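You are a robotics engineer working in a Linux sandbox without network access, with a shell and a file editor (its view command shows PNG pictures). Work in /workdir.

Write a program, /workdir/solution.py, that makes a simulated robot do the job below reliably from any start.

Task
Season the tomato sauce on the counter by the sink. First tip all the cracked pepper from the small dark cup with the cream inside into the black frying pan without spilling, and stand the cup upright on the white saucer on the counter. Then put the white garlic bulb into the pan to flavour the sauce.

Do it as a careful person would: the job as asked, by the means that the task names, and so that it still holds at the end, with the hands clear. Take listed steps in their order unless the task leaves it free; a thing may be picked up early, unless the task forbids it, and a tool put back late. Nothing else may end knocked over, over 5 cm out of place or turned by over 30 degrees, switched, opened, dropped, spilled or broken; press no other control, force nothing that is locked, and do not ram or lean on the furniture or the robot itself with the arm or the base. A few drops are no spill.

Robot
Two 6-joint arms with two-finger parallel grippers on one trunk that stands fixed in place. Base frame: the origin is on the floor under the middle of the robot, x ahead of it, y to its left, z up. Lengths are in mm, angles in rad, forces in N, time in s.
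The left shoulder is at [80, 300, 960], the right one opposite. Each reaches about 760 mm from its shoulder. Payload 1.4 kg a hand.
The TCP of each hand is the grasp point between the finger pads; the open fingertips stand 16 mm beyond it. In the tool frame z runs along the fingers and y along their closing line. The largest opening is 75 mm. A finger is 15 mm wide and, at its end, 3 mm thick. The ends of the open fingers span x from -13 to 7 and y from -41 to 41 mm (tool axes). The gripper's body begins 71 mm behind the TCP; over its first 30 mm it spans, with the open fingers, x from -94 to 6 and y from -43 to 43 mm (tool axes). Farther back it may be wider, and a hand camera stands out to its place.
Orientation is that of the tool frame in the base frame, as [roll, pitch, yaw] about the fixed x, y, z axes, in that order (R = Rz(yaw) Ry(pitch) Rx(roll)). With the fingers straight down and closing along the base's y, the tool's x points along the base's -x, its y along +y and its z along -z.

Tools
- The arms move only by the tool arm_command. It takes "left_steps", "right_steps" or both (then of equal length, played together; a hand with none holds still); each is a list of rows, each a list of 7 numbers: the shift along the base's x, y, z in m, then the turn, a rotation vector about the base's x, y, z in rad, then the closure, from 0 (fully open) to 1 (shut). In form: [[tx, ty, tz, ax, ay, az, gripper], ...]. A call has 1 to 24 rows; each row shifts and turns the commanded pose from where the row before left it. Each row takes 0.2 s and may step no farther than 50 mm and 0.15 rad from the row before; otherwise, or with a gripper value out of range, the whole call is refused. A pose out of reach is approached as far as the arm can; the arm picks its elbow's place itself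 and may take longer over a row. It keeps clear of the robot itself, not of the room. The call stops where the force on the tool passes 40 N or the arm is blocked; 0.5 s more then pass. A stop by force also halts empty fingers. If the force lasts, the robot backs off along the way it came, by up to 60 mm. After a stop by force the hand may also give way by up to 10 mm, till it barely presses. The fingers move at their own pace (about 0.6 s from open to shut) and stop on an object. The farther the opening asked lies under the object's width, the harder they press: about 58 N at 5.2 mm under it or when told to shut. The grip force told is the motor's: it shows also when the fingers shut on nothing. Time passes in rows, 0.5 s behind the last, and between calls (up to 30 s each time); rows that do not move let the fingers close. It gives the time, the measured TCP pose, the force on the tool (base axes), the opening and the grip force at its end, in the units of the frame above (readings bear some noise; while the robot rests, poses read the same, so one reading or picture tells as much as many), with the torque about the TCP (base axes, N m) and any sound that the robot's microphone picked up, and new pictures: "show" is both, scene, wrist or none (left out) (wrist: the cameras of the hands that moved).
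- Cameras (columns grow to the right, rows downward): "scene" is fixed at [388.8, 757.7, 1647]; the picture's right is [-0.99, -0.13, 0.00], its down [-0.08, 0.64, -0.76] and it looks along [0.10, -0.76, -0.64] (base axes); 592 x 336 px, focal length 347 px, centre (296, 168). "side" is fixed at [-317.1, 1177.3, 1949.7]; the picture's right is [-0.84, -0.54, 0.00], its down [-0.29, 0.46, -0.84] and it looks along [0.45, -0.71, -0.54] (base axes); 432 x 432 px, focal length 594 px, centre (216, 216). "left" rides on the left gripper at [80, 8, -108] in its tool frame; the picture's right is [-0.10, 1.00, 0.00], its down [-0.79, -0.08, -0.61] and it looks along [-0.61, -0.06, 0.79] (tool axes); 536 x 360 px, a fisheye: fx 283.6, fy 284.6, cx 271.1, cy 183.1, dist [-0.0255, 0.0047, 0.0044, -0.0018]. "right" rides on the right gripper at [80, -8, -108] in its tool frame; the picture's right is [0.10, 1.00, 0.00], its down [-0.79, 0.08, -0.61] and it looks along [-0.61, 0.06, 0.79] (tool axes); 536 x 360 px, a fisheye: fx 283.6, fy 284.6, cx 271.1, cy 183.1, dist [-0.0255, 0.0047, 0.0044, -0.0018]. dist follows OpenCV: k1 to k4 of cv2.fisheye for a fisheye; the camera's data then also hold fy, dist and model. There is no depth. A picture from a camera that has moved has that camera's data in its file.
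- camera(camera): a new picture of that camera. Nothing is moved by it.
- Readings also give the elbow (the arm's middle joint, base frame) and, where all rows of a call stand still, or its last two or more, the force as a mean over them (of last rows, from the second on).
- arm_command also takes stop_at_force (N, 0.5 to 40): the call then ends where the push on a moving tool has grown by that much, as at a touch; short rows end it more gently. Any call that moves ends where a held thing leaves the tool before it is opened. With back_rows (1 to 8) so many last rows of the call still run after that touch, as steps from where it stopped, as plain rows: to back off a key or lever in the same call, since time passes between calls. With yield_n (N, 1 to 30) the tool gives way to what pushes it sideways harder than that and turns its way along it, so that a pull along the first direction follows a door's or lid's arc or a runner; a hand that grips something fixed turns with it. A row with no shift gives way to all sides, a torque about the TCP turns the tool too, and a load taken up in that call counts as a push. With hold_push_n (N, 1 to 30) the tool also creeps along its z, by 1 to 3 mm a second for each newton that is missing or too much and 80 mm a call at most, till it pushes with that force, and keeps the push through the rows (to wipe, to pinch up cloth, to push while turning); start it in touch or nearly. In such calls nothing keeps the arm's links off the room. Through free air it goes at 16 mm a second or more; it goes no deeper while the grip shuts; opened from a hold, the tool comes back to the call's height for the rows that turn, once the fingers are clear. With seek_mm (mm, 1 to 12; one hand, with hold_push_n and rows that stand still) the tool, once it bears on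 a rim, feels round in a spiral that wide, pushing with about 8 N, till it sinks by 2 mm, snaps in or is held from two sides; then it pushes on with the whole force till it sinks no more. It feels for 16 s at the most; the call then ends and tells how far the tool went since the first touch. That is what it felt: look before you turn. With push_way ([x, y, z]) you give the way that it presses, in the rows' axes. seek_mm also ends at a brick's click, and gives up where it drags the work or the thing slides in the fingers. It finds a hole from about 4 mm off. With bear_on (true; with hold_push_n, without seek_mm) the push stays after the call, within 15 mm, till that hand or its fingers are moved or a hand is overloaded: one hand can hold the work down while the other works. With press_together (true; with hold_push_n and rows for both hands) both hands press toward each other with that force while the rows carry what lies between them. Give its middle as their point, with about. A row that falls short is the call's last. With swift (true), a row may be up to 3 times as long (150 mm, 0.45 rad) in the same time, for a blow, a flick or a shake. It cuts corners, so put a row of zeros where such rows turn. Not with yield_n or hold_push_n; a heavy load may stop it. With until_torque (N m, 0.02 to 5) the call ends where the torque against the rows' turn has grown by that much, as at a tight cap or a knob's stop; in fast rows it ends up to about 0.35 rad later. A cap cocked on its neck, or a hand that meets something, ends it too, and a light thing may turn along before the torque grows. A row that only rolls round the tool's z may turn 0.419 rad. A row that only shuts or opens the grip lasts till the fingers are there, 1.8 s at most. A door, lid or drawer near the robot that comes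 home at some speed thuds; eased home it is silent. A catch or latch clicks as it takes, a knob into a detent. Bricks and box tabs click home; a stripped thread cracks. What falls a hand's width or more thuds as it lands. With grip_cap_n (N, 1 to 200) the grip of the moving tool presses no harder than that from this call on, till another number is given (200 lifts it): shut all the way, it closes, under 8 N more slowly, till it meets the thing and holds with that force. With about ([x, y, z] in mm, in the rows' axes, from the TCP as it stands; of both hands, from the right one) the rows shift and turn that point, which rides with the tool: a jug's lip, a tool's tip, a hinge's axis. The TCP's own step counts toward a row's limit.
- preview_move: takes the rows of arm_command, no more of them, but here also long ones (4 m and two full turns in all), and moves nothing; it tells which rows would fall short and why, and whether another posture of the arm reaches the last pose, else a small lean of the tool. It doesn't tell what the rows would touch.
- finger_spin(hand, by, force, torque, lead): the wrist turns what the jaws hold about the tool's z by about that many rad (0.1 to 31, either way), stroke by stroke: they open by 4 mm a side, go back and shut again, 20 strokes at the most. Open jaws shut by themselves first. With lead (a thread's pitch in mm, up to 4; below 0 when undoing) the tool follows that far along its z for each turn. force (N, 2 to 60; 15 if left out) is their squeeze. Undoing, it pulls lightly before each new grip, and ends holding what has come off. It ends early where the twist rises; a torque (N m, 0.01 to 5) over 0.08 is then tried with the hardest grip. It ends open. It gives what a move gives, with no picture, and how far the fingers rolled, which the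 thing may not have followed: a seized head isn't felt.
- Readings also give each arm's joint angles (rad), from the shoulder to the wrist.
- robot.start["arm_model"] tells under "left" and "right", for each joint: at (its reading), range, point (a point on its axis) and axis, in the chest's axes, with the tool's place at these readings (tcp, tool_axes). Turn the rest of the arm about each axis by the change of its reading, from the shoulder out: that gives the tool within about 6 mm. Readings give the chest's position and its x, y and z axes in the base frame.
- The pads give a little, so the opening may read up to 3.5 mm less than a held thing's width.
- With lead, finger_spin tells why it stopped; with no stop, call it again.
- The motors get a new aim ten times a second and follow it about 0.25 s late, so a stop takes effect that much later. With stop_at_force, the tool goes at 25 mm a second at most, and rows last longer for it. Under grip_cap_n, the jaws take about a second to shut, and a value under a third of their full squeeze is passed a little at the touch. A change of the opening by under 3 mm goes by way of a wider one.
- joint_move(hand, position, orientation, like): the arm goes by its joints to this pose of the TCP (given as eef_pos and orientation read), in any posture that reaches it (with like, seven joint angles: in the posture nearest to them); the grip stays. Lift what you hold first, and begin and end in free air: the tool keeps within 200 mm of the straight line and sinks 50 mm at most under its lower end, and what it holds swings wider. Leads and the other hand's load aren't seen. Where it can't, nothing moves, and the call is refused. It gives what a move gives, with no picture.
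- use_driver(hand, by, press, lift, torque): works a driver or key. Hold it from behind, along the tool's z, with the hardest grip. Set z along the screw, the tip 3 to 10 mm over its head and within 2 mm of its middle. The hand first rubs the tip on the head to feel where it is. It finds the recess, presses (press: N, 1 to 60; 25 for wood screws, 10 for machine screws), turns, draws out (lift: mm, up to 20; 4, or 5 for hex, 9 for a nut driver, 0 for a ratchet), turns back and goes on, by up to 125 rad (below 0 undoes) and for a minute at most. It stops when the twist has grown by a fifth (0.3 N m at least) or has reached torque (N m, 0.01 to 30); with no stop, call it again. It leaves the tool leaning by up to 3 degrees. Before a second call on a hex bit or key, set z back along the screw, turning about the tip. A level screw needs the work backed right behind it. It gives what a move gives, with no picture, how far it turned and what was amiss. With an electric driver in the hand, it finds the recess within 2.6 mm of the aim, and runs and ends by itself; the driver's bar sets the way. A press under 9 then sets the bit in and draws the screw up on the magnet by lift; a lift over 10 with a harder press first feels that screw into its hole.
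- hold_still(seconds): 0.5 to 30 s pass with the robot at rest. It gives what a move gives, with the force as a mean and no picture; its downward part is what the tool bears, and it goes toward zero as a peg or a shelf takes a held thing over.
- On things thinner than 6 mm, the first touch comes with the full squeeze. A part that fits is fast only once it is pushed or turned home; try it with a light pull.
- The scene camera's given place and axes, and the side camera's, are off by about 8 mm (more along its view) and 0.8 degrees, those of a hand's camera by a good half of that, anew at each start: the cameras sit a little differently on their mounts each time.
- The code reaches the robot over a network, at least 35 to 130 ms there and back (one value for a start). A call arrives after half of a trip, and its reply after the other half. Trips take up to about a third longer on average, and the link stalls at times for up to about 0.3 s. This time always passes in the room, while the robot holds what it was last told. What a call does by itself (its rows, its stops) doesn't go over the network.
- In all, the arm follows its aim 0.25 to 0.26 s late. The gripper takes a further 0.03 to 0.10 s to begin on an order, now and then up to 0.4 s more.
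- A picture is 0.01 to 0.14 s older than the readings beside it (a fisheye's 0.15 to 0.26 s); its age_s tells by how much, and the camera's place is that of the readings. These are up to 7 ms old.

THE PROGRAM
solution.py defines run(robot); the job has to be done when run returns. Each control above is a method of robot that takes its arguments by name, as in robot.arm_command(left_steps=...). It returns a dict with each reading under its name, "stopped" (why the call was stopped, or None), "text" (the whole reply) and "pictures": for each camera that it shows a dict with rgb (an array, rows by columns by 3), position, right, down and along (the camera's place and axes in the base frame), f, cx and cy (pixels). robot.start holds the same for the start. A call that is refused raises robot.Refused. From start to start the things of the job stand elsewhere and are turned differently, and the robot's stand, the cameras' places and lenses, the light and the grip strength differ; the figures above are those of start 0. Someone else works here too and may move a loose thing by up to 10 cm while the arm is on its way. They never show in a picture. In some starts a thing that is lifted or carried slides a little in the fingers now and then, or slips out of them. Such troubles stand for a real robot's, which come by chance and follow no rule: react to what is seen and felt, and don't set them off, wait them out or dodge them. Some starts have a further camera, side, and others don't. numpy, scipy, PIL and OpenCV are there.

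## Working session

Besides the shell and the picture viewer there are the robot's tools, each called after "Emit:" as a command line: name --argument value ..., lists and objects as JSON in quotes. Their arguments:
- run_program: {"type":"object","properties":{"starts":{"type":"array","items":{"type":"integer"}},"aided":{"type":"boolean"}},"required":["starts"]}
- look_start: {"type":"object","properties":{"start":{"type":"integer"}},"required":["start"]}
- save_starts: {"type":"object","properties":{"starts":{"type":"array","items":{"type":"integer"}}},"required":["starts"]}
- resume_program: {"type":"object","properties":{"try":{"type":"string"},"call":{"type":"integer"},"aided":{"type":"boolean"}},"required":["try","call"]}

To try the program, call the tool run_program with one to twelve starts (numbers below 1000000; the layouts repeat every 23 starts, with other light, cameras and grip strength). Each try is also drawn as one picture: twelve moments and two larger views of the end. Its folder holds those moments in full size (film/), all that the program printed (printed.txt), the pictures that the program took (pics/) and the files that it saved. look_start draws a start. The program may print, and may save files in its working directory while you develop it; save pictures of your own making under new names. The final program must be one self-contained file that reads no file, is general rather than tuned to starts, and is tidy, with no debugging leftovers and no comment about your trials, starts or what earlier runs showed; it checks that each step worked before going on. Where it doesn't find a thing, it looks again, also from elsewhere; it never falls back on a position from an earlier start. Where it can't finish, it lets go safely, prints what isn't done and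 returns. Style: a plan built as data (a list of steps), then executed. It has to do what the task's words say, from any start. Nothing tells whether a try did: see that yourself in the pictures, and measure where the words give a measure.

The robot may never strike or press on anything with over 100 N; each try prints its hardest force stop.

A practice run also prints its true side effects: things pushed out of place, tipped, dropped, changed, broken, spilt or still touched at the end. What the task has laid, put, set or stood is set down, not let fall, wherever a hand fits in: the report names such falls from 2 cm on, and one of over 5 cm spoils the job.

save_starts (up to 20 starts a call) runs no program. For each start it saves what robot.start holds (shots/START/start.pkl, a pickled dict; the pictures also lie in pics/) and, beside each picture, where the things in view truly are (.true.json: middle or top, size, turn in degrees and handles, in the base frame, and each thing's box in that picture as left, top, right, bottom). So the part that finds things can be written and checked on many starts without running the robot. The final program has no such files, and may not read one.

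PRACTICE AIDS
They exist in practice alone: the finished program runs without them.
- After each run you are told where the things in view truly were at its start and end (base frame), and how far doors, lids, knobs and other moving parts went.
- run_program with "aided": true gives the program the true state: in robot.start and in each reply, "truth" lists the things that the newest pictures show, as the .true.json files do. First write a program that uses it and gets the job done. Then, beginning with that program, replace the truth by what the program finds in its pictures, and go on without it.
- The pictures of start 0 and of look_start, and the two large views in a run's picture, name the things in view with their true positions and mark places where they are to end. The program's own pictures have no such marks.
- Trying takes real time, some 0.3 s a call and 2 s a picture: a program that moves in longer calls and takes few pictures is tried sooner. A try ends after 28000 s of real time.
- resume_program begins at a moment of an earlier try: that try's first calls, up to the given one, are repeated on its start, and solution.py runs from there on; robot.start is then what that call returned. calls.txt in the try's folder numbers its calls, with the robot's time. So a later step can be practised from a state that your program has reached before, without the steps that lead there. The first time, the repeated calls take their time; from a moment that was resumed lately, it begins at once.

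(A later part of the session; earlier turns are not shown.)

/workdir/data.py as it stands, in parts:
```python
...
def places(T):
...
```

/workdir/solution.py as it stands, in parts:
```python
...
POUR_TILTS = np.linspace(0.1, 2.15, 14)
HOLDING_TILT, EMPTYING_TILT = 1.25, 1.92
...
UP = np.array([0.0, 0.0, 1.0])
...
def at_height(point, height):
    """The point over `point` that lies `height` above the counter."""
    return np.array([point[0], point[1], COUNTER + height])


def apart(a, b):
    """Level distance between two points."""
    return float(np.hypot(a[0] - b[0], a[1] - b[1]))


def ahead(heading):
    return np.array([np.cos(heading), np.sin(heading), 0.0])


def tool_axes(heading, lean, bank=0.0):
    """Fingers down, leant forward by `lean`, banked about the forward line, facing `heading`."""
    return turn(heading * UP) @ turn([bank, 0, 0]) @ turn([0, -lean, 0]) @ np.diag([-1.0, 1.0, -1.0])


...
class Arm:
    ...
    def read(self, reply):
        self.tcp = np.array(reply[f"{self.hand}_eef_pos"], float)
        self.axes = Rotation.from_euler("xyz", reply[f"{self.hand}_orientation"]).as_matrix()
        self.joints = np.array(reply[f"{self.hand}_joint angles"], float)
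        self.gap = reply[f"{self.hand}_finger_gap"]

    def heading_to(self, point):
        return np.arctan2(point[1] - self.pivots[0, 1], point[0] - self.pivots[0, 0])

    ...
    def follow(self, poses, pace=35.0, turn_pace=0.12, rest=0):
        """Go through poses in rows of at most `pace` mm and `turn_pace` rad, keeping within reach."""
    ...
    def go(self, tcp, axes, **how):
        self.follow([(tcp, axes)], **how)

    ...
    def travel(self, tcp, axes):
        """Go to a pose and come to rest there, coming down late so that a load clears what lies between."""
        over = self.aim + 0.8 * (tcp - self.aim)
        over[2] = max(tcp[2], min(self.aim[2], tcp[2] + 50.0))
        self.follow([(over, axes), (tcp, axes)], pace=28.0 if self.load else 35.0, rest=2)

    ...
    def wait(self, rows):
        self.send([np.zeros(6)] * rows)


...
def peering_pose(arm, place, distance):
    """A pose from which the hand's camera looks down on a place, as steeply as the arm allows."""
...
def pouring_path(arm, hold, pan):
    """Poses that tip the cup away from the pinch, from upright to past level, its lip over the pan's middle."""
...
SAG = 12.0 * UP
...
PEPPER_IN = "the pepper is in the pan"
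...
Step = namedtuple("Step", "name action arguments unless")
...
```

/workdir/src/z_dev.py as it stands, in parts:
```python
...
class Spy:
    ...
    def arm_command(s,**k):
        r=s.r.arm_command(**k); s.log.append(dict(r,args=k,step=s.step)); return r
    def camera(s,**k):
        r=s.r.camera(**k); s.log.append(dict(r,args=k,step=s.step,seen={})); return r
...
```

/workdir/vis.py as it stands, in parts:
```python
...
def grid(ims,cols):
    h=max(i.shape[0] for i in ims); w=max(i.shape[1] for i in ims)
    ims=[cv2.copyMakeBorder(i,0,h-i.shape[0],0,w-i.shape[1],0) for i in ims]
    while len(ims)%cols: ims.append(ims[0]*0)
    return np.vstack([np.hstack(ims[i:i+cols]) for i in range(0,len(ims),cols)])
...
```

```bash
cd /workdir && cat src/d_clear.py src/e_job.py
```

```text
# ---------------------------------------------------------------- choosing poses

def hand_spheres(gap):
    """The fingers, gripper body, wrist and hand camera as spheres (x, y, z, radius) in the tool frame."""
    half = gap / 2
    finger = [(3, half, 12, 4), (-9, half, 12, 4), (1, half + 3, -8, 6), (-14, half + 3, -8, 6),
              (-1, half + 7, -28, 8), (-24, half + 7, -28, 8), (-4, half + 12, -55, 11),
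              (-40, half + 12, -55, 11), (-84, half + 12, -62, 11), (-84, 33, -90, 11), (-4, 33, -90, 11)]
    body = [(-44, 0, -130, 35), (-44, 0, -180, 38), (-105, 0, -170, 38), (-44, 0, -240, 45),
            (20, 0, -128, 9), (45, 0, -124, 9), (66, 0, -120, 9), (87, 0, -117, 22)]
    return np.array(finger + [(x, -y, z, r) for x, y, z, r in finger] + body, float)


def off_disc(points, centre, radius, height):
    """Distance of points from an upright cylinder that stands on the counter."""
    out = np.hypot(*(points - centre)[:, :2].T) - radius
    over = points[:, 2] - COUNTER - height
    return np.hypot(np.maximum(out, 0), np.maximum(over, 0)) + np.minimum(np.maximum(out, over), 0)


def off_pan(points, centre, inside):
    """Distance of points from the pan; for a hand that works inside it, from its sloping wall."""
    if not inside:
        return off_disc(points, centre, PAN_RADIUS, PAN_HEIGHT)
    out = np.hypot(*(points - centre)[:, :2].T)
    slope = unit(np.array([PAN_RADIUS - SAUCE_RADIUS, PAN_HEIGHT - PAN_FLOOR]))
    inward = (SAUCE_RADIUS - out) * slope[1] + (points[:, 2] - COUNTER - PAN_FLOOR) * slope[0]
    return np.maximum(off_disc(points, centre, PAN_RADIUS, PAN_HEIGHT), inward)


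def clearance(tcp, axes, gap, places):
    """How far the hand stays from the things around it, and its camera from the counter."""
    spheres = hand_spheres(gap)
    points, radii = tcp + spheres[:, :3] @ axes.T, spheres[:, 3]
    distances = {
        "pan": lambda place: off_pan(points, place, apart(tcp, place) < SAUCE_RADIUS),
        "saucer": lambda place: off_disc(points, place, SAUCER_RADIUS, SAUCER_HEIGHT),
        "sponge": lambda place: off_disc(points, place, SPONGE_RADIUS, SPONGE_HEIGHT),
        "cup": lambda place: off_disc(points, place, CUP_RADIUS, place[2] - COUNTER),
        "wall": lambda place: points[:, 1] - place[1] - 4.0,
    }
    gaps = [(distances[name](place) - radii).min() for name, place in places.items() if name in distances]
    return min(gaps + [points[-1, 2] - radii[-1] - COUNTER])


# A pose to work in, the pose above it from which to look first, and how little it is liked.
Reach = namedtuple("Reach", "tcp axes hover hover_axes cost")


def best_reach(arm, options, gap, places):
    """The option that the arm can take with the most room, less its own cost."""
    def merit(pair):
        room, option = pair
        return min(room, 20.0) + 3.0 * min(room, 6.0) - option.cost

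    rooms = [(clearance(option.tcp, option.axes, gap, places), option) for option in options]
    for room, option in sorted(rooms, key=merit, reverse=True):
        if room > -12.0 and arm.reaches(option.tcp, option.axes) and arm.reaches(option.hover, option.hover_axes):
            return option
    raise Setback(f"the {arm.hand} hand cannot reach there")


def cup_pinches(arm, rim):
    """Pinches on the left side of the cup's wall, the pads lying along its slope."""
    for swing in np.arange(-0.75, 0.76, 0.15):
        heading = arm.heading_to(rim) + swing
        tcp = rim + CUP_WALL_RADIUS * ahead(heading + np.pi / 2) + 4.0 * ahead(heading) - PINCH_DEPTH * UP
        hover = tcp + 75.0 * UP - 35.0 * ahead(heading)
        for lean in np.arange(0.62, 1.2, 0.04):
            cost = 8.0 * abs(swing) + 20.0 * abs(lean - 0.78)
            axes = tool_axes(heading, lean, -CUP_WALL_SLOPE)
            yield Reach(tcp, axes, hover, axes, cost)


def upright_axes(hold, heading):
    """The tool axes that keep the pinched cup upright while the fingers face `heading`."""
    axes = tool_axes(0.0, 0.78)
    axes = turn_onto(axes @ hold.axis, UP) @ axes
    return turn((heading - np.arctan2(-axes[0, 1], axes[1, 1])) * UP) @ axes


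def cup_stands(hold, arm, saucer):
    """Ways to stand the cup in the saucer's well, a little short because the hand creeps on at the touch."""
    outward = arm.heading_to(saucer)
    rim = saucer + (SAUCER_WELL - SAUCER_HEIGHT + CUP_HEIGHT) * UP - 5.0 * ahead(outward)
    for swing in np.arange(-0.6, 0.61, 0.15):
        for tilt in np.arange(-0.3, 0.31, 0.1):
            axes = turn(tilt * ahead(outward + np.pi / 2)) @ upright_axes(hold, outward + swing)
            tcp = rim - axes @ hold.rim
            yield Reach(tcp, axes, tcp + 50.0 * UP - 25.0 * ahead(outward), axes, 8.0 * abs(swing) + 100.0 * abs(tilt))


def peering_pose(arm, place, distance):
    """A pose from which the hand's camera looks down on a place, as steeply as the arm allows."""
    def pose(lean):
        axes = tool_axes(arm.heading_to(place), lean)
        return place - axes @ [15.0, 0.0, distance], axes

    return pose(0.06 + next((lean for lean in np.arange(0.1, 0.7, 0.04) if arm.reaches(*pose(lean))), 0.7))


def garlic_grasps(wall, arm, bulb):
    """Grasps round the bulb's waist; beside the pan or the wall, only a turned or banked hand has room."""
    outward = arm.heading_to(bulb)
    hover = bulb + 75.0 * UP - 25.0 * ahead(outward)
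    if wall is not None:
        hover[1] = max(hover[1], wall[1] + 95.0)
    for swing, lean, bank in product(np.arange(-1.8, 1.21, 0.15), np.arange(0.1, 0.95, 0.07), np.arange(-2, 3) * 0.12):
        axes = tool_axes(outward + swing, lean, bank)
        tcp = bulb + UP + axes @ [2.0, 0.0, -30.0 * abs(bank)]
        hover_axes = tool_axes(outward + np.clip(swing, -0.15, 0.3), max(lean, 0.45))
        yield Reach(tcp, axes, hover, hover_axes, 7.0 * abs(swing) + 15.0 * abs(lean - 0.42) + 35.0 * abs(bank))


def garlic_rests(arm, pan):
    """Ways to set the bulb down in the sauce, on this side of the pepper in its middle."""
    outward = arm.heading_to(pan)
    picked_lean = np.arccos(-arm.axes[2, 2])
    for short in (0.0, 15.0, 30.0, 45.0, 60.0, 75.0):
        tcp = at_height(pan, SAUCE_LEVEL + GARLIC_WAIST) - short * ahead(outward)
        hover = tcp + 85.0 * UP - 25.0 * ahead(outward)
        for lean in np.arange(0.1, 0.95, 0.05):
            axes = tool_axes(outward, lean)
            yield Reach(tcp, axes, hover, axes, 0.2 * abs(short - 45.0) + 10.0 * abs(lean - picked_lean))


def pouring_path(arm, hold, pan):
    """Poses that tip the cup away from the pinch, from upright to past level, its lip over the pan's middle."""
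    spheres = hand_spheres(arm.gap)
    away = np.array([0.0, -1.0, 0.0])

    def posture(free):
        joints = arm.zero.copy()
        joints[arm.free] = free
        return arm.forward(joints)

    def misfit(free, tilt, before, stiffness):
        floor = COUNTER + PAN_HEIGHT + np.interp(tilt, [0.4, HOLDING_TILT], [CARRY_CLEARANCE, POUR_CLEARANCE])
        tcp, axes, pivots, _ = posture(free)
        rim, axis = tcp + axes @ hold.rim, axes @ hold.axis
        downhill = unit(axis[2] * axis - UP + 0.02 * axes @ away)
        lip = rim + CUP_RADIUS * downhill
        heel = rim - CUP_HEIGHT * axis + CUP_FOOT_RADIUS * downhill
        lows = np.r_[tcp[2] + spheres[:, :3] @ axes[2] - spheres[:, 3], pivots[4:, 2] - 40.0, lip[2], heel[2]]
        return np.r_[600.0 * (np.arccos(np.clip(axis[2], -1, 1)) - tilt),
                     (0.1 + 0.6 * min(1.0, tilt / 0.9) ** 2) * (lip + 15.0 * away - pan)[:2],
                     0.25 * (lip[2] - floor),
                     3.0 * np.minimum(lows - floor, 0.0),
                     25.0 * (axes.T @ downhill - away),
                     stiffness * (free - before)]

    bounds = arm.low[arm.free], arm.high[arm.free]
    free = np.array([-arm.heading_to(pan) - 0.1, 0.8, 1.7, -1.2, 0.9, -1.8])
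    path = []
    for tilt in POUR_TILTS[::-1]:
        free = least_squares(misfit, free, bounds=bounds, args=(tilt, free, 40.0 if path else 3.0), max_nfev=40).x
        path.append(posture(free)[:2])
    return path[::-1]


# ---------------------------------------------------------------- the job

SAG = 12.0 * UP

# The TCP's height from which a hand with this load passes over everything on the counter.
SAFE_LEVEL = {None: COUNTER + 125.0, "garlic": COUNTER + 130.0, "cup": COUNTER + 150.0}

# Poses from which a hand's camera overlooks the counter: TCP, heading and lean.
LOOKOUTS = {
    "left": [((340, 250, 1090), -0.2, 0.45), ((470, 180, 1090), -0.2, 0.65),
             ((300, 300, 1060), 0.15, 0.2), ((460, 320, 1080), 0.15, 0.6), ((350, 110, 1080), -0.5, 0.25)],
    "right": [((330, -220, 1090), 0.15, 0.55), ((440, -150, 1100), 0.25, 0.6),
              ((300, -210, 1060), 0.0, 0.2), ((440, -200, 1090), -0.15, 0.45)],
}

PEPPER_IN = "the pepper is in the pan"
CUP_STOOD = "the cup stands on the saucer"
GARLIC_IN = "the garlic is in the pan"
GOALS = PEPPER_IN, CUP_STOOD, GARLIC_IN
CUP_HELD, GARLIC_HELD = "the cup is held", "the garlic is held"
SAUCER_FOUND, PAN_FOUND = "the saucer is found", "the pan is found"


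class Job:
    """What is known of the room, what is done, and the steps that the plan is made of."""

    def __init__(self, robot):
        self.robot = robot
        self.arms = {hand: Arm(robot, hand) for hand in ("left", "right")}
        self.left, self.right = self.arms["left"], self.arms["right"]
        self.places = {}
        self.times_missed = Counter()
        self.picked_at = {}
        self.lowered_onto = {}
        self.hold = None
        self.done = set()

    def facts(self):
        held = {f"the {arm.load} is held" for arm in self.arms.values() if arm.load}
        return self.done | held | {f"the {name} is found" for name in self.places}

    def view(self, arm):
        """A new picture from the hand's camera; it also shows whether the cup has slid in the fingers."""
        view = View(self.robot.camera(camera=arm.hand)["pictures"][arm.hand], arm.tcp)
        if arm.camera_offset is None and arm.gap > FULL_GAP - 1.0:
            arm.camera_offset = find_camera_offset(view, arm.axes)
        if arm.camera_offset is not None:
            view.eye = view.eye + arm.axes @ arm.camera_offset
        solids = finger_solids(arm.gap)
        if arm.load == "cup":
            self.hold = find_hold(view, arm.tcp, arm.axes, self.hold) or self.hold
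            solids.append(cup_solid(self.hold))
        for solid in solids:
            view.hide(arm.tcp + solid @ arm.axes.T)
        if arm.load == "garlic":
            view.hide(garlic_outline(arm.tcp, view.eye, circle(16)))
        return view

    def possible(self, name, place):
        """A thing stays near where it was last seen, and the garlic is not a part of the crockery."""
        if name in self.places and apart(place, self.places[name]) > 160.0:
            return False
        crockery = [other for other in ("cup", "saucer") if other in self.places and name == "garlic"]
        return all(apart(place, self.places[other]) > LOOKS[other].radius + GARLIC_RADIUS for other in crockery)

    def note(self, view, name):
        """Remember where the thing and its neighbour are; gives the view put right by the thing, if that is seen."""
        found = find(view, name, partial(self.possible, name))
        if found is None:
            return None
        self.places[name], view = found
        if name == "cup":
            view.hide(cup_solid(Hold(self.places[name], UP)))
        if name in NEIGHBOURS:
            neighbour, finder = NEIGHBOURS[name]
            beside = finder(view, self.places[name])
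            if beside is not None:
                self.places[neighbour] = beside
        return view

    def expect(self, arm, name):
        if not self.note(self.view(arm), name):
            del self.places[name]
            self.times_missed[name] += 1
            raise Setback(f"the {name} is not seen where it was expected")

    def to_lookout(self, arm, index=0):
        lookouts = LOOKOUTS[arm.hand]
        tcp, heading, lean = lookouts[index % len(lookouts)]
        if np.linalg.norm(arm.aim - tcp) > 5.0:
            arm.rise_to(SAFE_LEVEL[arm.load], pace=35.0)
            arm.go(np.array(tcp, float), tool_axes(heading, lean), rest=2)

    def locate(self, hand, *names):
        """Find things afresh: from this hand's lookouts, then from those of the other hand if it is empty."""
        missing = list(names)
        first = sum(self.times_missed[name] for name in names)
        for name in names:
            self.places.pop(name, None)
        helpers = [arm for arm in self.arms.values() if arm.hand != hand and not arm.load]
        for arm in [self.arms[hand], *helpers]:
            for index in range(len(LOOKOUTS[arm.hand])):
                self.to_lookout(arm, first + index)
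                view = self.view(arm)
                for name in missing:
                    view = self.note(view, name) or view
                missing = [name for name in missing if name not in self.places]
                if not missing:
                    break
            self.to_lookout(arm)
            if not missing:
                return
        raise Setback(f"the {' and the '.join(missing)} cannot be found")

    def hover(self, arm, name, options, gap):
        """Hover by the thing until it is seen where it was expected; gives the way down to it."""
        level = COUNTER + LOOKS[name].height
        for _ in range(4):
            expected = np.r_[self.places[name][:2], max(self.places[name][2], level)]
            around = {other: place for other, place in self.places.items() if other != (arm.load or name)}
            reach = best_reach(arm, options(arm, expected), gap, around)
            arm.travel(reach.hover, reach.hover_axes)
            self.expect(arm, name)
            moved = self.places[name] - expected
            if apart(self.places[name], expected) < 25.0 and abs(self.places[name][2] - level) < 38.0:
                return reach._replace(tcp=reach.tcp + moved, hover=reach.hover + moved)
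            # The joints read differently after a rise than after a descent, so every look follows a descent.
            arm.shift(45.0 * UP - 30.0 * ahead(arm.heading_to(arm.tcp)))
        raise Setback(f"the {name} is not seen twice in one place")

    def take(self, arm, name, options, gap, widths):
        """Close the fingers on the thing and make sure by their opening that they have it."""
        arm.set_gap(gap)
        reach = self.picked_at[name] = self.hover(arm, name, options, gap)
        above = reach.tcp + 45.0 * UP + 0.15 * (reach.hover - reach.tcp) * [1.0, 1.0, 0.0]
        arm.follow([(stop, reach.axes) for stop in (arm.aim, above, reach.tcp)], pace=15.0)
        arm.settle(reach.tcp)
        seen_too_low = max(0.0, COUNTER + LOOKS[name].height - self.places[name][2])
        if apart(arm.tcp, reach.tcp) > 12.0 or arm.tcp[2] > reach.tcp[2] + 12.0 + seen_too_low:
            raise Setback(f"the fingers do not get down to the {name}")
        arm.grip(0.0)
        if not widths[0] < arm.gap < widths[1]:
            raise Setback(f"the fingers missed the {name}")
        arm.load = name

    def lift(self, arm, hanging):
        """Raise a load that hangs so far below the TCP until it clears the pan's rim."""
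        arm.ease()
        height = PAN_HEIGHT + CARRY_CLEARANCE + hanging
        back = -30.0 * ahead(arm.heading_to(arm.tcp))
        stops = arm.aim + 35.0 * UP, at_height(arm.aim + back, height) + SAG
        arm.follow([(stop, arm.aim_axes) for stop in stops], pace=18.0, rest=1)
        arm.rise_to(COUNTER + height)

    def set_down(self, arm, onto, options, gap):
        """Lower the load until it rests, and let go once two looks agree on where the thing under it is."""
        reach = self.hover(arm, onto, options, gap)
        earlier = self.lowered_onto.get(onto)
        expected = self.lowered_onto[onto] = self.places[onto]
        arm.lower(reach.tcp, reach.axes)
        if earlier is None or apart(earlier, expected) > 25.0:
            if not self.note(self.view(arm), onto) or apart(self.places[onto], expected) > 25.0:
                raise Setback(f"the {onto} is not seen under the {arm.load}")
        self.let_go(arm, reach)

    def let_go(self, arm, reach):
        name, place = arm.load, arm.tcp
        self.places[name] = place + arm.axes @ self.hold.rim if name == "cup" else place
        arm.grip(arm.gap + 25.0)
        arm.go(arm.tcp + 65.0 * UP - 10.0 * ahead(arm.heading_to(place)), reach.axes, pace=18.0)

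    def pinch_depth(self):
        """Look how far the TCP lies below the rim of the pinched cup."""
        self.view(self.left)
        return self.hold.rim @ self.hold.axis

    def pick_cup(self):
        arm = self.left
        self.take(arm, "cup", cup_pinches, PINCH_GAP, (2.0, 22.0))
        self.hold = Hold(arm.axes.T @ (self.places["cup"] - arm.tcp), arm.axes.T @ UP)
        depth = self.pinch_depth()
        if depth < 3.0:
            arm.load = None
            raise Setback("the fingers have only the cup's lip")
        self.lift(arm, CUP_HEIGHT - depth)
        if self.pinch_depth() < 0.0:
            self.put_back("left")
            raise Setback("the cup slid down to the fingertips")

    def pour(self):
        arm, pan = self.left, self.places["pan"]
        path = [(tcp + SAG, axes) for tcp, axes in pouring_path(arm, self.hold, pan)]
        brink = int(np.searchsorted(POUR_TILTS, HOLDING_TILT))
        arm.travel(*path[0])
        arm.follow(path[1:brink], pace=25.0, rest=1)
        if not self.note(self.view(self.right), "pan") or apart(self.places["pan"], pan) > 35.0:
            arm.follow(path[brink - 2::-1], pace=25.0)
            raise Setback("the pan is not seen under the cup")
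        arm.follow(path[brink:], pace=20.0, turn_pace=0.035, rest=4)
        reached = np.arccos((arm.axes @ self.hold.axis)[2])
        if reached > EMPTYING_TILT:
            self.done.add(PEPPER_IN)
        arm.follow(path[-2::-1])
        if PEPPER_IN not in self.done:
            raise Setback("the cup did not tip far enough")

    def stand_cup(self):
        arm, saucer = self.left, self.places["saucer"]
        heading = arm.heading_to(saucer)
        beside = at_height(saucer, 170.0) - 70.0 * ahead(heading) - 40.0 * ahead(heading + np.pi / 2)
        arm.go(beside, upright_axes(self.hold, heading), rest=2)
        self.expect(arm, "saucer")
        self.set_down(arm, "saucer", partial(cup_stands, self.hold), PINCH_GAP)

    def check_cup(self):
        """Look into the cup from above: it has to be empty and upright near the saucer's middle."""
        arm = self.left
        arm.set_gap(FULL_GAP)
        for distance in (80.0, 115.0):
            arm.go(*peering_pose(arm, self.places["cup"], distance), rest=2)
            view = self.note(self.view(arm), "cup")
            if view and pepper_share(view, self.places["cup"]) > 0.1:
                self.done.discard(PEPPER_IN)
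                raise Setback("some pepper is left in the cup")
            if view and self.note(view, "saucer"):
                break
        else:
            self.locate("left", "cup", "saucer")
        if apart(self.places["cup"], self.places["saucer"]) > 28.0:
            raise Setback("the cup stands off the saucer's middle")
        self.done.add(CUP_STOOD)

    def pick_garlic(self):
        self.take(self.right, "garlic", partial(garlic_grasps, self.places.get("wall")), FULL_GAP, (35.0, 68.0))
        self.lift(self.right, GARLIC_WAIST)

    def add_garlic(self):
        self.set_down(self.right, "pan", garlic_rests, FULL_GAP)

    def check_garlic(self):
        """Look at the bulb and the pan together, from just above them or else from farther off."""
        arm = self.right
        arm.go(*peering_pose(arm, self.places["garlic"], 110.0), rest=2)
        view = self.note(self.view(arm), "pan")
        if not (view and self.note(view, "garlic")):
            self.locate("right", "pan", "garlic")
        if apart(self.places["garlic"], self.places["pan"]) > SAUCE_RADIUS:
            raise Setback("the garlic does not lie in the sauce")
        self.done.add(GARLIC_IN)

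    def clear(self, hand):
        self.to_lookout(self.arms[hand])

    def regroup(self):
        """After a setback: free any empty fingers and come straight up."""
        for arm in self.arms.values():
            with suppress(Setback):
                if not arm.load and arm.closure == 1.0:
                    arm.grip(arm.gap + 25.0)
                arm.ease()
                arm.rise_to(SAFE_LEVEL[arm.load])
            if not arm.load:
                arm.set_gap(FULL_GAP)

    def put_back(self, hand):
        """Set whatever the hand still holds down where it was picked up."""
        arm = self.arms[hand]
        if arm.load:
            reach = self.picked_at[arm.load]
            if arm.load == "cup":
                reach = reach._replace(tcp=self.places["cup"] - reach.axes @ self.hold.rim)
            arm.travel(reach.hover, reach.axes)
            arm.lower(reach.tcp, reach.axes)
            self.let_go(arm, reach)


# ---------------------------------------------------------------- the plan

# A step is skipped while any fact in `unless` holds, so after a setback the plan can be run again from its top.
Step = namedtuple("Step", "name action arguments unless")

PLAN = [
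    Step("find the cup and the saucer", Job.locate, ("left", "cup", "saucer"), {CUP_HELD, CUP_STOOD}),
    Step("find the pan", Job.locate, ("right", "pan"), {CUP_HELD, CUP_STOOD}),
    Step("pick up the cup", Job.pick_cup, (), {CUP_HELD, CUP_STOOD}),
    Step("find the pan again", Job.locate, ("right", "pan"), {PEPPER_IN}),
    Step("tip the pepper into the pan", Job.pour, (), {PEPPER_IN}),
    Step("find the saucer again", Job.locate, ("left", "saucer"), {SAUCER_FOUND, CUP_STOOD}),
    Step("stand the cup on the saucer", Job.stand_cup, (), {CUP_STOOD}),
    Step("check the cup", Job.check_cup, (), {CUP_STOOD}),
    Step("take the left hand clear", Job.clear, ("left",), set()),
    Step("find the pan and the garlic", Job.locate, ("right", "pan", "garlic"), {GARLIC_HELD, GARLIC_IN}),
    Step("pick up the garlic", Job.pick_garlic, (), {GARLIC_HELD, GARLIC_IN}),
    Step("find the pan again", Job.locate, ("right", "pan"), {PAN_FOUND, GARLIC_IN}),
    Step("put the garlic into the pan", Job.add_garlic, (), {GARLIC_IN}),
    Step("check the garlic", Job.check_garlic, (), {GARLIC_IN}),
    Step("take the right hand clear", Job.clear, ("right",), set()),
]

WAY_OUT = [
    Step("put the cup back", Job.put_back, ("left",), set()),
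    Step("take the left hand clear", Job.clear, ("left",), set()),
    Step("put the garlic back", Job.put_back, ("right",), set()),
    Step("take the right hand clear", Job.clear, ("right",), set()),
]

ATTEMPTS = 8


def execute(job, steps):
    """Take the steps in order; tells whether all of them worked."""
    for step in steps:
        if step.unless & job.facts():
            continue
        try:
            step.action(job, *step.arguments)
        except (Setback, job.robot.Refused) as trouble:
            print(f"Could not {step.name}: {trouble}.")
            job.regroup()
            return False
    return True


def run(robot):
    job = Job(robot)
    if not any(execute(job, PLAN) for _ in range(ATTEMPTS)):
        for step in WAY_OUT:
            execute(job, [step])
    for goal in GOALS:
        print(f"{'Done' if goal in job.done else 'NOT done'}: {goal}.")
```

```bash
cd /workdir && cat src/x_pours.py; cat res.py; cat build.sh; ls
```

```text
_ST={}
_CUPS=[(636,183),(660,208),(597,177),(610,175),(724,221),(660,184),(648,233),(723,229),(594,190),(660,176),(538,214),(660,283),(679,93),(699,225),(592,295),(560,235),(629,120),(682,70),(628,221),(634,178),(578,170),(720,170),(732,183)]
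def _pour(self):
    arm, pan = self.left, self.places["pan"]; V=dict(dict(off=(0,0,0),pace=0.035,sweep=(0,0,0),pause=0),**_ST['v']); print(_ST['v'])
    self.right.go(np.array([280.,-250,1100]),tool_axes(0.3,0.55),rest=0)
    path = [(tcp + SAG, axes) for tcp, axes in pouring_path(arm, self.hold, pan+V['off'])]
    path = [(tcp+np.array(V['sweep'])*np.interp(t,[1.65,2.15],[-.5,.5])+V['off'][2]*UP*np.interp(t,[.8,1.5],[0,1]),axes) for (tcp,axes),t in zip(path,POUR_TILTS)]
    brink = int(np.searchsorted(POUR_TILTS, HOLDING_TILT))
    arm.travel(*path[0])
    arm.follow(path[1:brink], pace=25.0, rest=1)
    if V['pause']:
        for p in path[brink:]+path[-1:]*2:
            arm.follow([p], pace=20.0, turn_pace=0.035); self.robot.camera(camera='left')
    else:
        arm.follow(path[brink:], pace=30.0, turn_pace=V['pace'], rest=4)
    self.robot.camera(camera='right')
    arm.follow(path[-2::-1])
    self.done.add(PEPPER_IN)
def _watch(self):
    s=self.places["saucer"]
    self.left.go(*peering_pose(self.left, s+35*ahead(self.left.heading_to(s)), 145.0))
    self.right.go(*peering_pose(self.right, self.places["pan"]+[-15,0,0], 100.0), rest=2)
    self.robot.camera(camera='right'); self.left.wait(5); self.robot.camera(camera='right'); self.robot.camera(camera='left')
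PLAN=[s._replace(action=_pour) if s.name.startswith('tip') else s for s in PLAN][:5]+[Step('watch',_watch,(),set())]
del PLAN[3]
ATTEMPTS=3
_run2=run
def run(robot):
    c=[t for t in robot.start['truth'] if t['name']=='pepper cup'][0]['centre']
    _ST['v']=_VAR[int(np.argmin([apart(c,k) for k in _CUPS]))]; _run2(robot)
GOALS=()
import sys,glob,cv2,numpy as np
from specks import specks
from vis import grid
ims=[]
for r in sorted(glob.glob('runs/'+sys.argv[1]+'_*')):
    if 'Could not' in open(r+'/printed.txt').read().strip().split('\n')[-1]: continue
    L=sorted(glob.glob(r+'/pics/*_left.png'))[-1]; R=sorted(glob.glob(r+'/pics/*_right.png'))[-1]; s=specks(L)
    print(r[5:],s and s[:2],open(r+'/printed.txt').read().split('\n')[0])
    a=cv2.resize((255*(cv2.imread(R)[:200,110:410]/255.)**.8).astype('uint8'),None,fx=1.75,fy=1.75,interpolation=cv2.INTER_CUBIC)
    g=cv2.GaussianBlur(cv2.imread(L)[...,1].astype(np.float32),(0,0),.8); bg=cv2.medianBlur(g.astype(np.uint8),11).astype(np.float32)
    b=np.zeros((350,260,3),np.uint8); b[:200]=np.clip(60+.7*bg+700*(g-bg)/(bg+40),0,255).astype(np.uint8)[:200,140:400,None]
    cv2.putText(b,f'{r[9:]}: {s and s[0]}',(3,243),0,0.7,(0,255,255),2); ims.append(np.hstack([a,b]))
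cv2.imwrite('v/a.png',grid(ims,2))
cat src/a_head.py src/b_arm.py src/c_see.py src/d_clear.py src/e_job.py > solution.py
if [ -n "$1" ]; then cat src/z_dev.py >> solution.py; echo "OVERHEAD=$1" >> solution.py; fi
aims.py
alltop.py
build.sh
cast.py
cast2.py
cast3.py
cols.py
crop.py
data.py
dbg.py
dbg2.py
endpics.py
ev.py
ev2.py
ex.py
exlib.py
fac.py
fake.py
final_candidate_1.py
fing.py
holds.py
joints.py
kin.py
lips.py
log.pkl
misses.py
mk14.py
mkexp.py
mkset.py
mont.py
mount.py
mount2.py
mount3.py
mounts.pk
mountset.pk
moves.py
p1.py
p2.py
pep.py
pick.py
pics
pinch.py
png.py
pourplan.py
raw.py
res.py
runs
seen.py
seq.py
sets
sharp.py
shots
show.py
slides.py
solution.py
specks.py
src
src_v1
src_v2
start0
sub.py
t1.py
t10.py
t11.py
t12.py
t13.py
t2.py
t3.py
t4.py
t5.py
t6.py
t7.py
t8.py
t9.py
tab.py
td.py
top.py
v
vis.py
wb.py
x_pour.py
```

```bash
cd /workdir && cat > src/x_pours.py <<'EOF'

_ST={}
_CUPS=[(636,183),(660,208),(597,177),(610,175),(724,221),(660,184),(648,233),(723,229),(594,190),(660,176),(538,214),(660,283),(679,93),(699,225),(592,295),(560,235),(629,120),(682,70),(628,221),(634,178),(578,170),(720,170),(732,183)]
def _pour(self):
    arm, pan = self.left, self.places["pan"]; V=dict(dict(off=(0,0,0),pace=0.035,sweep=(0,0,0),pause=0,to='pan',cap=None),**_ST['v']); print(_ST['v'])
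    pan=self.places[V['to']]; _ST['at']=pan+V['off']
    self.right.go(np.array([280.,-250,1100]),tool_axes(0.3,0.55),rest=0)
    if V['cap']:
        arm.read(self.robot.arm_command(left_steps=[[0,0,0,0,0,0,1.0]]*5,grip_cap_n=V['cap']))
    path = [(tcp + SAG, axes) for tcp, axes in pouring_path(arm, self.hold, pan+V['off'])]
    path = [(tcp+np.array(V['sweep'])*np.interp(t,[1.65,2.15],[-.5,.5])+V['off'][2]*UP*np.interp(t,[.8,1.5],[0,1]),axes) for (tcp,axes),t in zip(path,POUR_TILTS)]
    brink = int(np.searchsorted(POUR_TILTS, HOLDING_TILT))
    arm.travel(*path[0])
    arm.follow(path[1:brink], pace=25.0, rest=1)
    if V['pause']:
        for p in path[brink:]+path[-1:]*2:
            arm.follow([p], pace=20.0, turn_pace=0.035); self.robot.camera(camera='left')
    else:
        arm.follow(path[brink:], pace=30.0, turn_pace=V['pace'], rest=4)
    self.robot.camera(camera='right')
    arm.follow(path[-2::-1])
    self.done.add(PEPPER_IN)
def _watch(self):
    s=self.places["saucer"] if _ST['v'].get('to','pan')=='pan' else at_height(_ST['at'],25.)
    self.left.go(*peering_pose(self.left, s+35*ahead(self.left.heading_to(s)), 145.0))
    self.right.go(*peering_pose(self.right, self.places["pan"]+[-15,0,0], 100.0), rest=2)
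    self.robot.camera(camera='right'); self.left.wait(5); self.robot.camera(camera='right'); self.robot.camera(camera='left')
PLAN=[s._replace(action=_pour) if s.name.startswith('tip') else s for s in PLAN][:5]+[Step('watch',_watch,(),set())]
del PLAN[3]
ATTEMPTS=3
_run2=run
def run(robot):
    c=[t for t in robot.start['truth'] if t['name']=='pepper cup'][0]['centre']
    _ST['v']=_VAR[int(np.argmin([apart(c,k) for k in _CUPS]))]; _run2(robot)
GOALS=()
EOF
cat src/z_dev.py; sh build.sh 0; cat src/x_pours.py >> solution.py; echo '_VAR={8:dict(to="cup",pause=1),10:dict(to="saucer"),14:dict(to="saucer"),19:dict(cap=15),2:dict(cap=15)}' >> solution.py
```

```text
import pickle
class Spy:
    def __init__(s,robot):
        s.r=robot; s.start=robot.start; s.Refused=robot.Refused; s.log=[robot.start]; s.step=''
    def arm_command(s,**k):
        r=s.r.arm_command(**k); s.log.append(dict(r,args=k,step=s.step)); return r
    def camera(s,**k):
        r=s.r.camera(**k); s.log.append(dict(r,args=k,step=s.step,seen={})); return r
def _named(step):
    def act(job,*a):
        job.robot.step=step.action.__name__
        if OVERHEAD and job.robot.step=='pick_cup' and job.places['cup'][0]<600 and not job.picked_at:
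            job.robot.step='overhead'; c=job.places['cup']; h=job.left.heading_to(c)
            job.left.go(at_height(c,131.0)+15*ahead(h),tool_axes(h,0.15),rest=2); job.view(job.left); job.robot.step='pick_cup'
        step.action(job,*a)
    return step._replace(action=act)
PLAN=[_named(s) for s in PLAN]
_run=run
def run(robot):
    spy=Spy(robot); G=globals()
    def logged(name,f):
        def g(*a):
            r=f(*a); last=next(l for l in spy.log[::-1] if 'seen' in l)
            last['seen'][a[1] if name=='find' else name]=r if r is None else tuple(r) if name=='find_hold' else r[0] if name=='find' else r; return r
        return g
    old={n:G[n] for n in('find','find_hold','find_sponge','find_wall','pepper_share','find_camera_offset')}
    for n,f in old.items(): G[n]=logged(n,f)
    NEIGHBOURS.update(cup=('sponge',find_sponge),garlic=('wall',find_wall))
    try: _run(spy)
    finally: G.update(old); pickle.dump(spy.log,open('log.pkl','wb'))
```

Emit:
run_program --starts '[146,125,129,134,140]' --aided true

```text
start 146: the program ran to its end; ended at 50 s after 41 calls; force stops 0; side effects: pepper cup is still touched; something was spilt; picture: runs/027_start146/film.png
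truly, at the start (base frame, mm): pepper cup middle [594.0, 190.0, 895.0], turned 127.0 degrees; frying pan middle [590.0, -162.0, 928.0], turned -35.0 degrees; saucer middle [410.0, 178.0, 882.0], turned -90.0 degrees; garlic bulb middle [470.0, -302.0, 896.0], turned -90.0 degrees; dishwasher start button middle [312.0, -280.0, 751.0], slid to -0.0 (shut 0.0, open 2.0)
truly, at the end (base frame, mm): pepper cup middle [547.0, 167.0, 998.0], turned 137.0 degrees; frying pan middle [590.0, -162.0, 928.0], turned -35.0 degrees; saucer middle [410.0, 178.0, 882.0], turned -90.0 degrees; garlic bulb middle [470.0, -302.0, 896.0], turned -90.0 degrees; sponge middle [650.0, 330.0, 886.0]; dish soap pump middle [840.0, 138.0, 1045.0], slid to -0.0 (shut 0.0, open 13.0); dish soap bottle middle [850.0, 138.0, 941.0], turned -90.0 degrees
truly, parts that move: dishwasher start button slides from 0 (shut) to 2 (open) mm: -0 at the start, -0 to -0 on the way, -0 at the end; dishwasher power button slides from 0 (shut) to 2 (open) mm: -0 at the start, -0 to -0 on the way, -0 at the end; dishwasher program dial turns from 0 (shut) to 240 (open) degrees: 0 at the start, 0 to 0 on the way, 0 at the end; dish soap pump slides from 0 (shut) to 13 (open) mm: -0 at the start, -0 to -0 on the way, -0 at the end
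{'to': 'cup', 'pause': 1}

start 125: the program ran to its end; ended at 48 s after 26 calls; force stops 0; side effects: pepper cup is still touched; picture: runs/027_start125/film.png
truly, at the start (base frame, mm): pepper cup middle [538.0, 214.0, 895.0], turned -87.0 degrees; frying pan middle [554.0, -170.0, 928.0], turned -35.0 degrees; saucer middle [374.0, 170.0, 882.0], turned -90.0 degrees; garlic bulb middle [434.0, -310.0, 896.0], turned -90.0 degrees; sponge middle [650.0, 280.0, 886.0]; dishwasher program dial middle [303.0, -50.0, 757.0], turned to 0.0 degrees (shut 0.0, open 240.0)
truly, at the end (base frame, mm): pepper cup middle [357.0, 144.0, 1028.0], turned -102.0 degrees; frying pan middle [554.0, -170.0, 928.0], turned -35.0 degrees; saucer middle [374.0, 170.0, 882.0], turned -90.0 degrees; garlic bulb middle [434.0, -310.0, 896.0], turned -90.0 degrees; sponge middle [650.0, 280.0, 886.0]; dish soap pump middle [804.0, 130.0, 1045.0], slid to -0.0 (shut 0.0, open 13.0)
truly, parts that move: dishwasher program dial turns from 0 (shut) to 240 (open) degrees: 0 at the start, 0 to 0 on the way, 0 at the end; dish soap pump slides from 0 (shut) to 13 (open) mm: -0 at the start, -0 to -0 on the way, -0 at the end; dishwasher start button slides from 0 (shut) to 2 (open) mm: -0 at the start, -0 to -0 on the way, -0 at the end; dishwasher power button slides from 0 (shut) to 2 (open) mm: -0 at the start, -0 to -0 on the way, -0 at the end
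{'to': 'saucer'}

start 129: the program ran to its end; ended at 51 s after 29 calls; force stops 0; side effects: pepper cup is still touched; picture: runs/027_start129/film.png
truly, at the start (base frame, mm): pepper cup middle [592.0, 295.0, 895.0], turned 6.0 degrees; frying pan middle [596.0, -70.0, 928.0], turned -35.0 degrees; saucer middle [416.0, 270.0, 882.0], turned -90.0 degrees; garlic bulb middle [476.0, -210.0, 896.0], turned -90.0 degrees; dishwasher start button middle [362.0, -230.0, 751.0], slid to -0.0 (shut 0.0, open 2.0); dishwasher power button middle [362.0, 110.0, 751.0], slid to -0.0 (shut 0.0, open 2.0); dishwasher program dial middle [353.0, 50.0, 757.0], turned to 0.0 degrees (shut 0.0, open 240.0); lower oven mode dial middle [334.0, -529.0, 989.0], turned to 0.0 degrees (shut 0.0, open 270.0); sponge middle [700.0, 380.0, 886.0]
truly, at the end (base frame, mm): pepper cup middle [410.0, 243.0, 1016.0], turned 6.0 degrees; frying pan middle [596.0, -70.0, 928.0], turned -35.0 degrees; saucer middle [416.0, 270.0, 882.0], turned -90.0 degrees; garlic bulb middle [476.0, -210.0, 896.0], turned -90.0 degrees; dishwasher program dial middle [353.0, 50.0, 757.0], turned to 0.0 degrees (shut 0.0, open 240.0); sponge middle [700.0, 380.0, 886.0]; dish soap pump middle [846.0, 230.0, 1045.0], slid to -0.0 (shut 0.0, open 13.0)
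truly, parts that move: dishwasher start button slides from 0 (shut) to 2 (open) mm: -0 at the start, -0 to -0 on the way, -0 at the end; dishwasher power button slides from 0 (shut) to 2 (open) mm: -0 at the start, -0 to -0 on the way, -0 at the end; dishwasher program dial turns from 0 (shut) to 240 (open) degrees: 0 at the start, 0 to 0 on the way, 0 at the end; lower oven mode dial turns from 0 (shut) to 270 (open) degrees: 0 at the start, 0 to 0 on the way, 0 at the end; dish soap pump slides from 0 (shut) to 13 (open) mm: -0 at the start, -0 to -0 on the way, -0 at the end
{'to': 'saucer'}

start 134: the program ran to its end; ended at 53 s after 30 calls; force stops 0; side effects: pepper cup is still touched; picture: runs/027_start134/film.png
truly, at the start (base frame, mm): pepper cup middle [634.0, 178.0, 895.0], turned 165.0 degrees; frying pan middle [630.0, -170.0, 928.0], turned -35.0 degrees; saucer middle [450.0, 170.0, 882.0], turned -90.0 degrees; garlic bulb middle [510.0, -310.0, 896.0], turned -90.0 degrees; dishwasher start button middle [412.0, -330.0, 751.0], slid to -0.0 (shut 0.0, open 2.0); dishwasher program dial middle [403.0, -50.0, 757.0], turned to 0.0 degrees (shut 0.0, open 240.0); dishwasher power button middle [412.0, 10.0, 751.0], slid to -0.0 (shut 0.0, open 2.0); sponge middle [750.0, 280.0, 886.0]
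truly, at the end (base frame, mm): pepper cup middle [431.0, 152.0, 1005.0], turned 163.0 degrees; frying pan middle [630.0, -170.0, 928.0], turned -35.0 degrees; saucer middle [450.0, 170.0, 882.0], turned -90.0 degrees; garlic bulb middle [510.0, -310.0, 896.0], turned -90.0 degrees; dishwasher program dial middle [403.0, -50.0, 757.0], turned to 0.0 degrees (shut 0.0, open 240.0); sponge middle [750.0, 280.0, 886.0]; dish soap pump middle [880.0, 130.0, 1045.0], slid to -0.0 (shut 0.0, open 13.0)
truly, parts that move: dishwasher start button slides from 0 (shut) to 2 (open) mm: -0 at the start, -0 to -0 on the way, -0 at the end; dishwasher program dial turns from 0 (shut) to 240 (open) degrees: 0 at the start, 0 to 0 on the way, 0 at the end; dishwasher power button slides from 0 (shut) to 2 (open) mm: -0 at the start, -0 to -0 on the way, -0 at the end; dish soap pump slides from 0 (shut) to 13 (open) mm: -0 at the start, -0 to -0 on the way, -0 at the end
{'cap': 15}

start 140: the program ran to its end; ended at 53 s after 30 calls; force stops 0; side effects: pepper cup is still touched; picture: runs/027_start140/film.png
truly, at the start (base frame, mm): pepper cup middle [597.0, 177.0, 895.0], turned 101.0 degrees; frying pan middle [627.0, -170.0, 928.0], turned -35.0 degrees; saucer middle [447.0, 170.0, 882.0], turned -90.0 degrees; garlic bulb middle [507.0, -310.0, 896.0], turned -90.0 degrees; dishwasher start button middle [412.0, -330.0, 751.0], slid to -0.0 (shut 0.0, open 2.0); dishwasher program dial middle [403.0, -50.0, 757.0], turned to 0.0 degrees (shut 0.0, open 240.0); dishwasher power button middle [412.0, 10.0, 751.0], slid to -0.0 (shut 0.0, open 2.0); lower oven mode dial middle [384.0, -629.0, 989.0], turned to 0.0 degrees (shut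 0.0, open 270.0); sponge middle [750.0, 280.0, 886.0]
truly, at the end (base frame, mm): pepper cup middle [433.0, 135.0, 1012.0], turned 104.0 degrees; frying pan middle [627.0, -170.0, 928.0], turned -35.0 degrees; saucer middle [447.0, 170.0, 882.0], turned -90.0 degrees; garlic bulb middle [507.0, -310.0, 896.0], turned -90.0 degrees; dishwasher program dial middle [403.0, -50.0, 757.0], turned to 0.0 degrees (shut 0.0, open 240.0); sponge middle [750.0, 280.0, 886.0]; dish soap pump middle [877.0, 130.0, 1045.0], slid to -0.0 (shut 0.0, open 13.0)
truly, parts that move: dishwasher start button slides from 0 (shut) to 2 (open) mm: -0 at the start, -0 to -0 on the way, -0 at the end; dishwasher program dial turns from 0 (shut) to 240 (open) degrees: 0 at the start, 0 to 0 on the way, 0 at the end; dishwasher power button slides from 0 (shut) to 2 (open) mm: -0 at the start, -0 to -0 on the way, -0 at the end; lower oven mode dial turns from 0 (shut) to 270 (open) degrees: 0 at the start, 0 to 0 on the way, 0 at the end; dish soap pump slides from 0 (shut) to 13 (open) mm: -0 at the start, -0 to -0 on the way, -0 at the end
{'cap': 15}
```

```bash
cd /workdir && cat > res2.py <<'EOF'
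import sys,glob,cv2,numpy as np
from vis import grid
ims=[]
for a in sys.argv[1:]:
    r,c=a.split(':'); r=glob.glob('runs/'+r.replace('_','_start'))[0]
    f=sorted(glob.glob(r+'/pics/*_%s.png'%dict(l='left',r='right')[c[0]]))[int(c[1:] or -1)]
    im=cv2.resize((255*(cv2.imread(f)[:240,90:450]/255.)**.8).astype('uint8'),None,fx=1.5,fy=1.5,interpolation=cv2.INTER_CUBIC)
    cv2.putText(im,a,(3,20),0,0.7,(0,255,255),2); ims.append(im)
cv2.imwrite('v/a.png',grid(ims,3))
EOF
python res2.py 027_146:l 027_125:l 027_129:l 027_134:r 027_140:r 027_146:l-3
```

```text
(no output)
```

View /workdir/v/a.png

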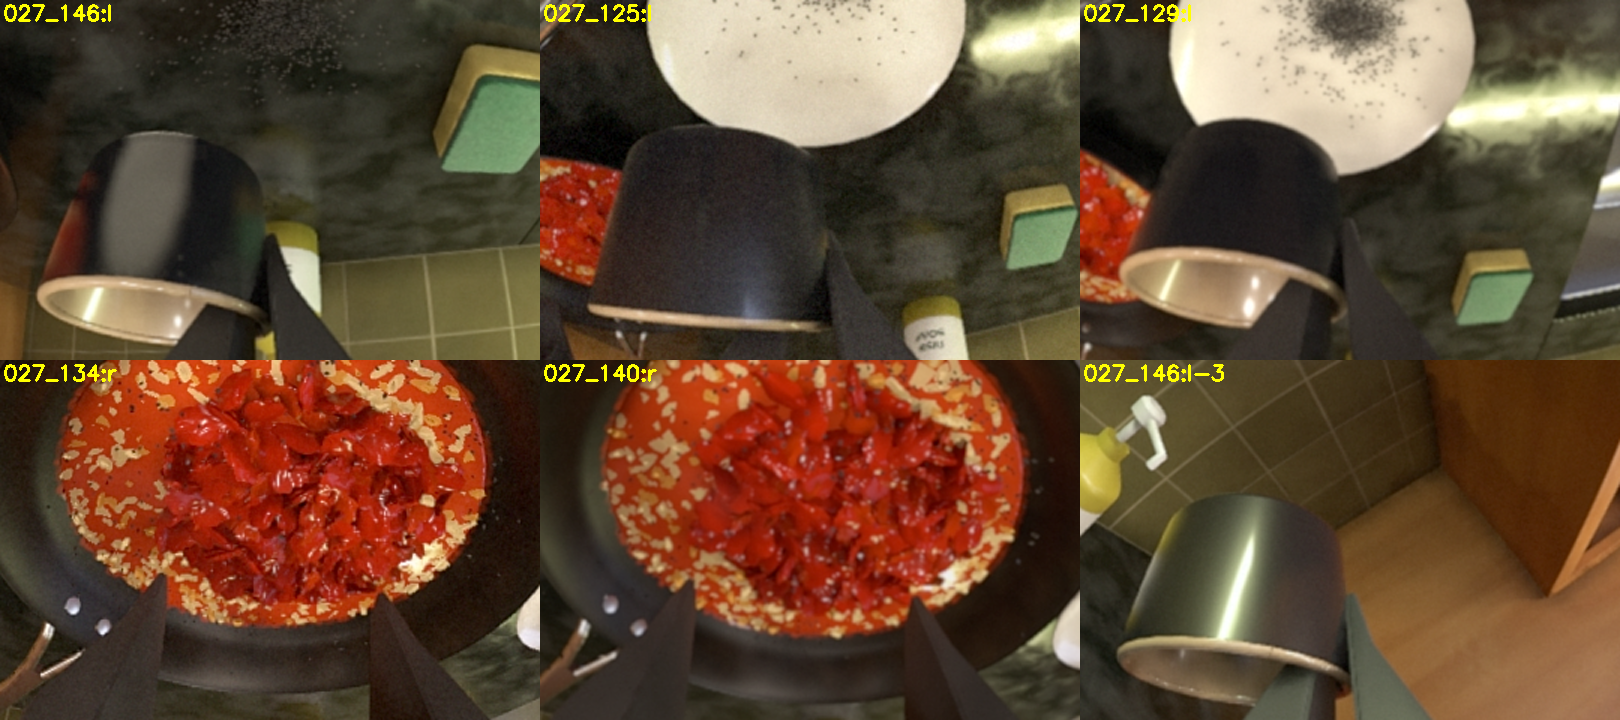

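```bash
cd /workdir && ls runs/022_start141/pics/*.png | xargs -n1 basename | tr '\n' ' '; echo; ls runs/022_start146/pics/*.png | xargs -n1 basename | tr '\n' ' '; ls -d runs/02[3-6]*; for r in runs/02[3-6]*; do echo $r $(head -1 $r/printed.txt); done; python res2.py 025_141:r 022_141:r-4 022_141:r-1 024_120:r 022_146:r-4 022_146:r-1
```

```text
000_left.png 000_right.png 000_scene.png 000_side.png 003_left.png 007_right.png 010_left.png 015_left.png 019_left.png 020_right.png 024_right.png 032_left.png 035_left.png 042_left.png 047_left.png 049_right.png 052_right.png 060_right.png 072_right.png 077_right.png 
000_left.png 000_right.png 000_scene.png 000_side.png 002_left.png 005_right.png 007_left.png 012_left.png 016_left.png 017_right.png 021_right.png 029_left.png 032_left.png 040_left.png 045_left.png 047_right.png 050_right.png 057_right.png 070_right.png 075_right.png runs/023_start146
runs/023_start147
runs/024_start118
runs/024_start120
runs/024_start125
runs/024_start129
runs/024_start134
runs/024_start140
runs/024_start146
runs/025_start125
runs/025_start129
runs/025_start134
runs/025_start137
runs/025_start140
runs/025_start141
runs/025_start146
runs/026_start120
runs/026_start125
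runs/026_start129
runs/026_start134
runs/026_start140
runs/026_start141
runs/026_start146
runs/023_start146 Traceback (most recent call last):
runs/023_start147 Traceback (most recent call last):
runs/024_start118 Could not pick up the cup: the cup slid down to the fingertips.
runs/024_start120 {'off': (0, -115, 0), 'pace': 0.035, 'sweep': (0, 0, 0), 'pause': 0}
runs/024_start125 {'off': (0, -115, 0), 'pace': 0.035, 'sweep': (0, 0, 0), 'pause': 0}
runs/024_start129 {'off': (0, 0, 0), 'pace': 0.01, 'sweep': (0, 0, 0), 'pause': 0}
runs/024_start134 {'off': (0, -30, 0), 'pace': 0.035, 'sweep': (0, -130, 0), 'pause': 0}
runs/024_start140 {'off': (0, 0, 0), 'pace': 0.01, 'sweep': (0, 0, 0), 'pause': 0}
runs/024_start146 {'off': (0, -115, 0), 'pace': 0.035, 'sweep': (0, 0, 0), 'pause': 0}
runs/025_start125 {'pace': 0.14, 'off': (0, -30, 0)}
runs/025_start129 {'pace': 0.14, 'off': (0, -30, 0)}
runs/025_start134 {'pace': 0.14, 'off': (0, -30, 0)}
runs/025_start137 Could not pick up the cup: the cup slid down to the fingertips.
runs/025_start140 {'pace': 0.14, 'off': (0, -30, 0)}
runs/025_start141 {'pause': 1}
runs/025_start146 {'pace': 0.14, 'off': (0, -30, 0)}
runs/026_start120 {}
runs/026_start125 {'off': (0, -135, 0)}
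runs/026_start129 {'off': (0, 0, -25)}
runs/026_start134 {'off': (-25, -112, 0)}
runs/026_start140 {'off': (0, 0, -25)}
runs/026_start141 {'off': (0, 0, 50)}
runs/026_start146 {'off': (0, -135, 0)}
```

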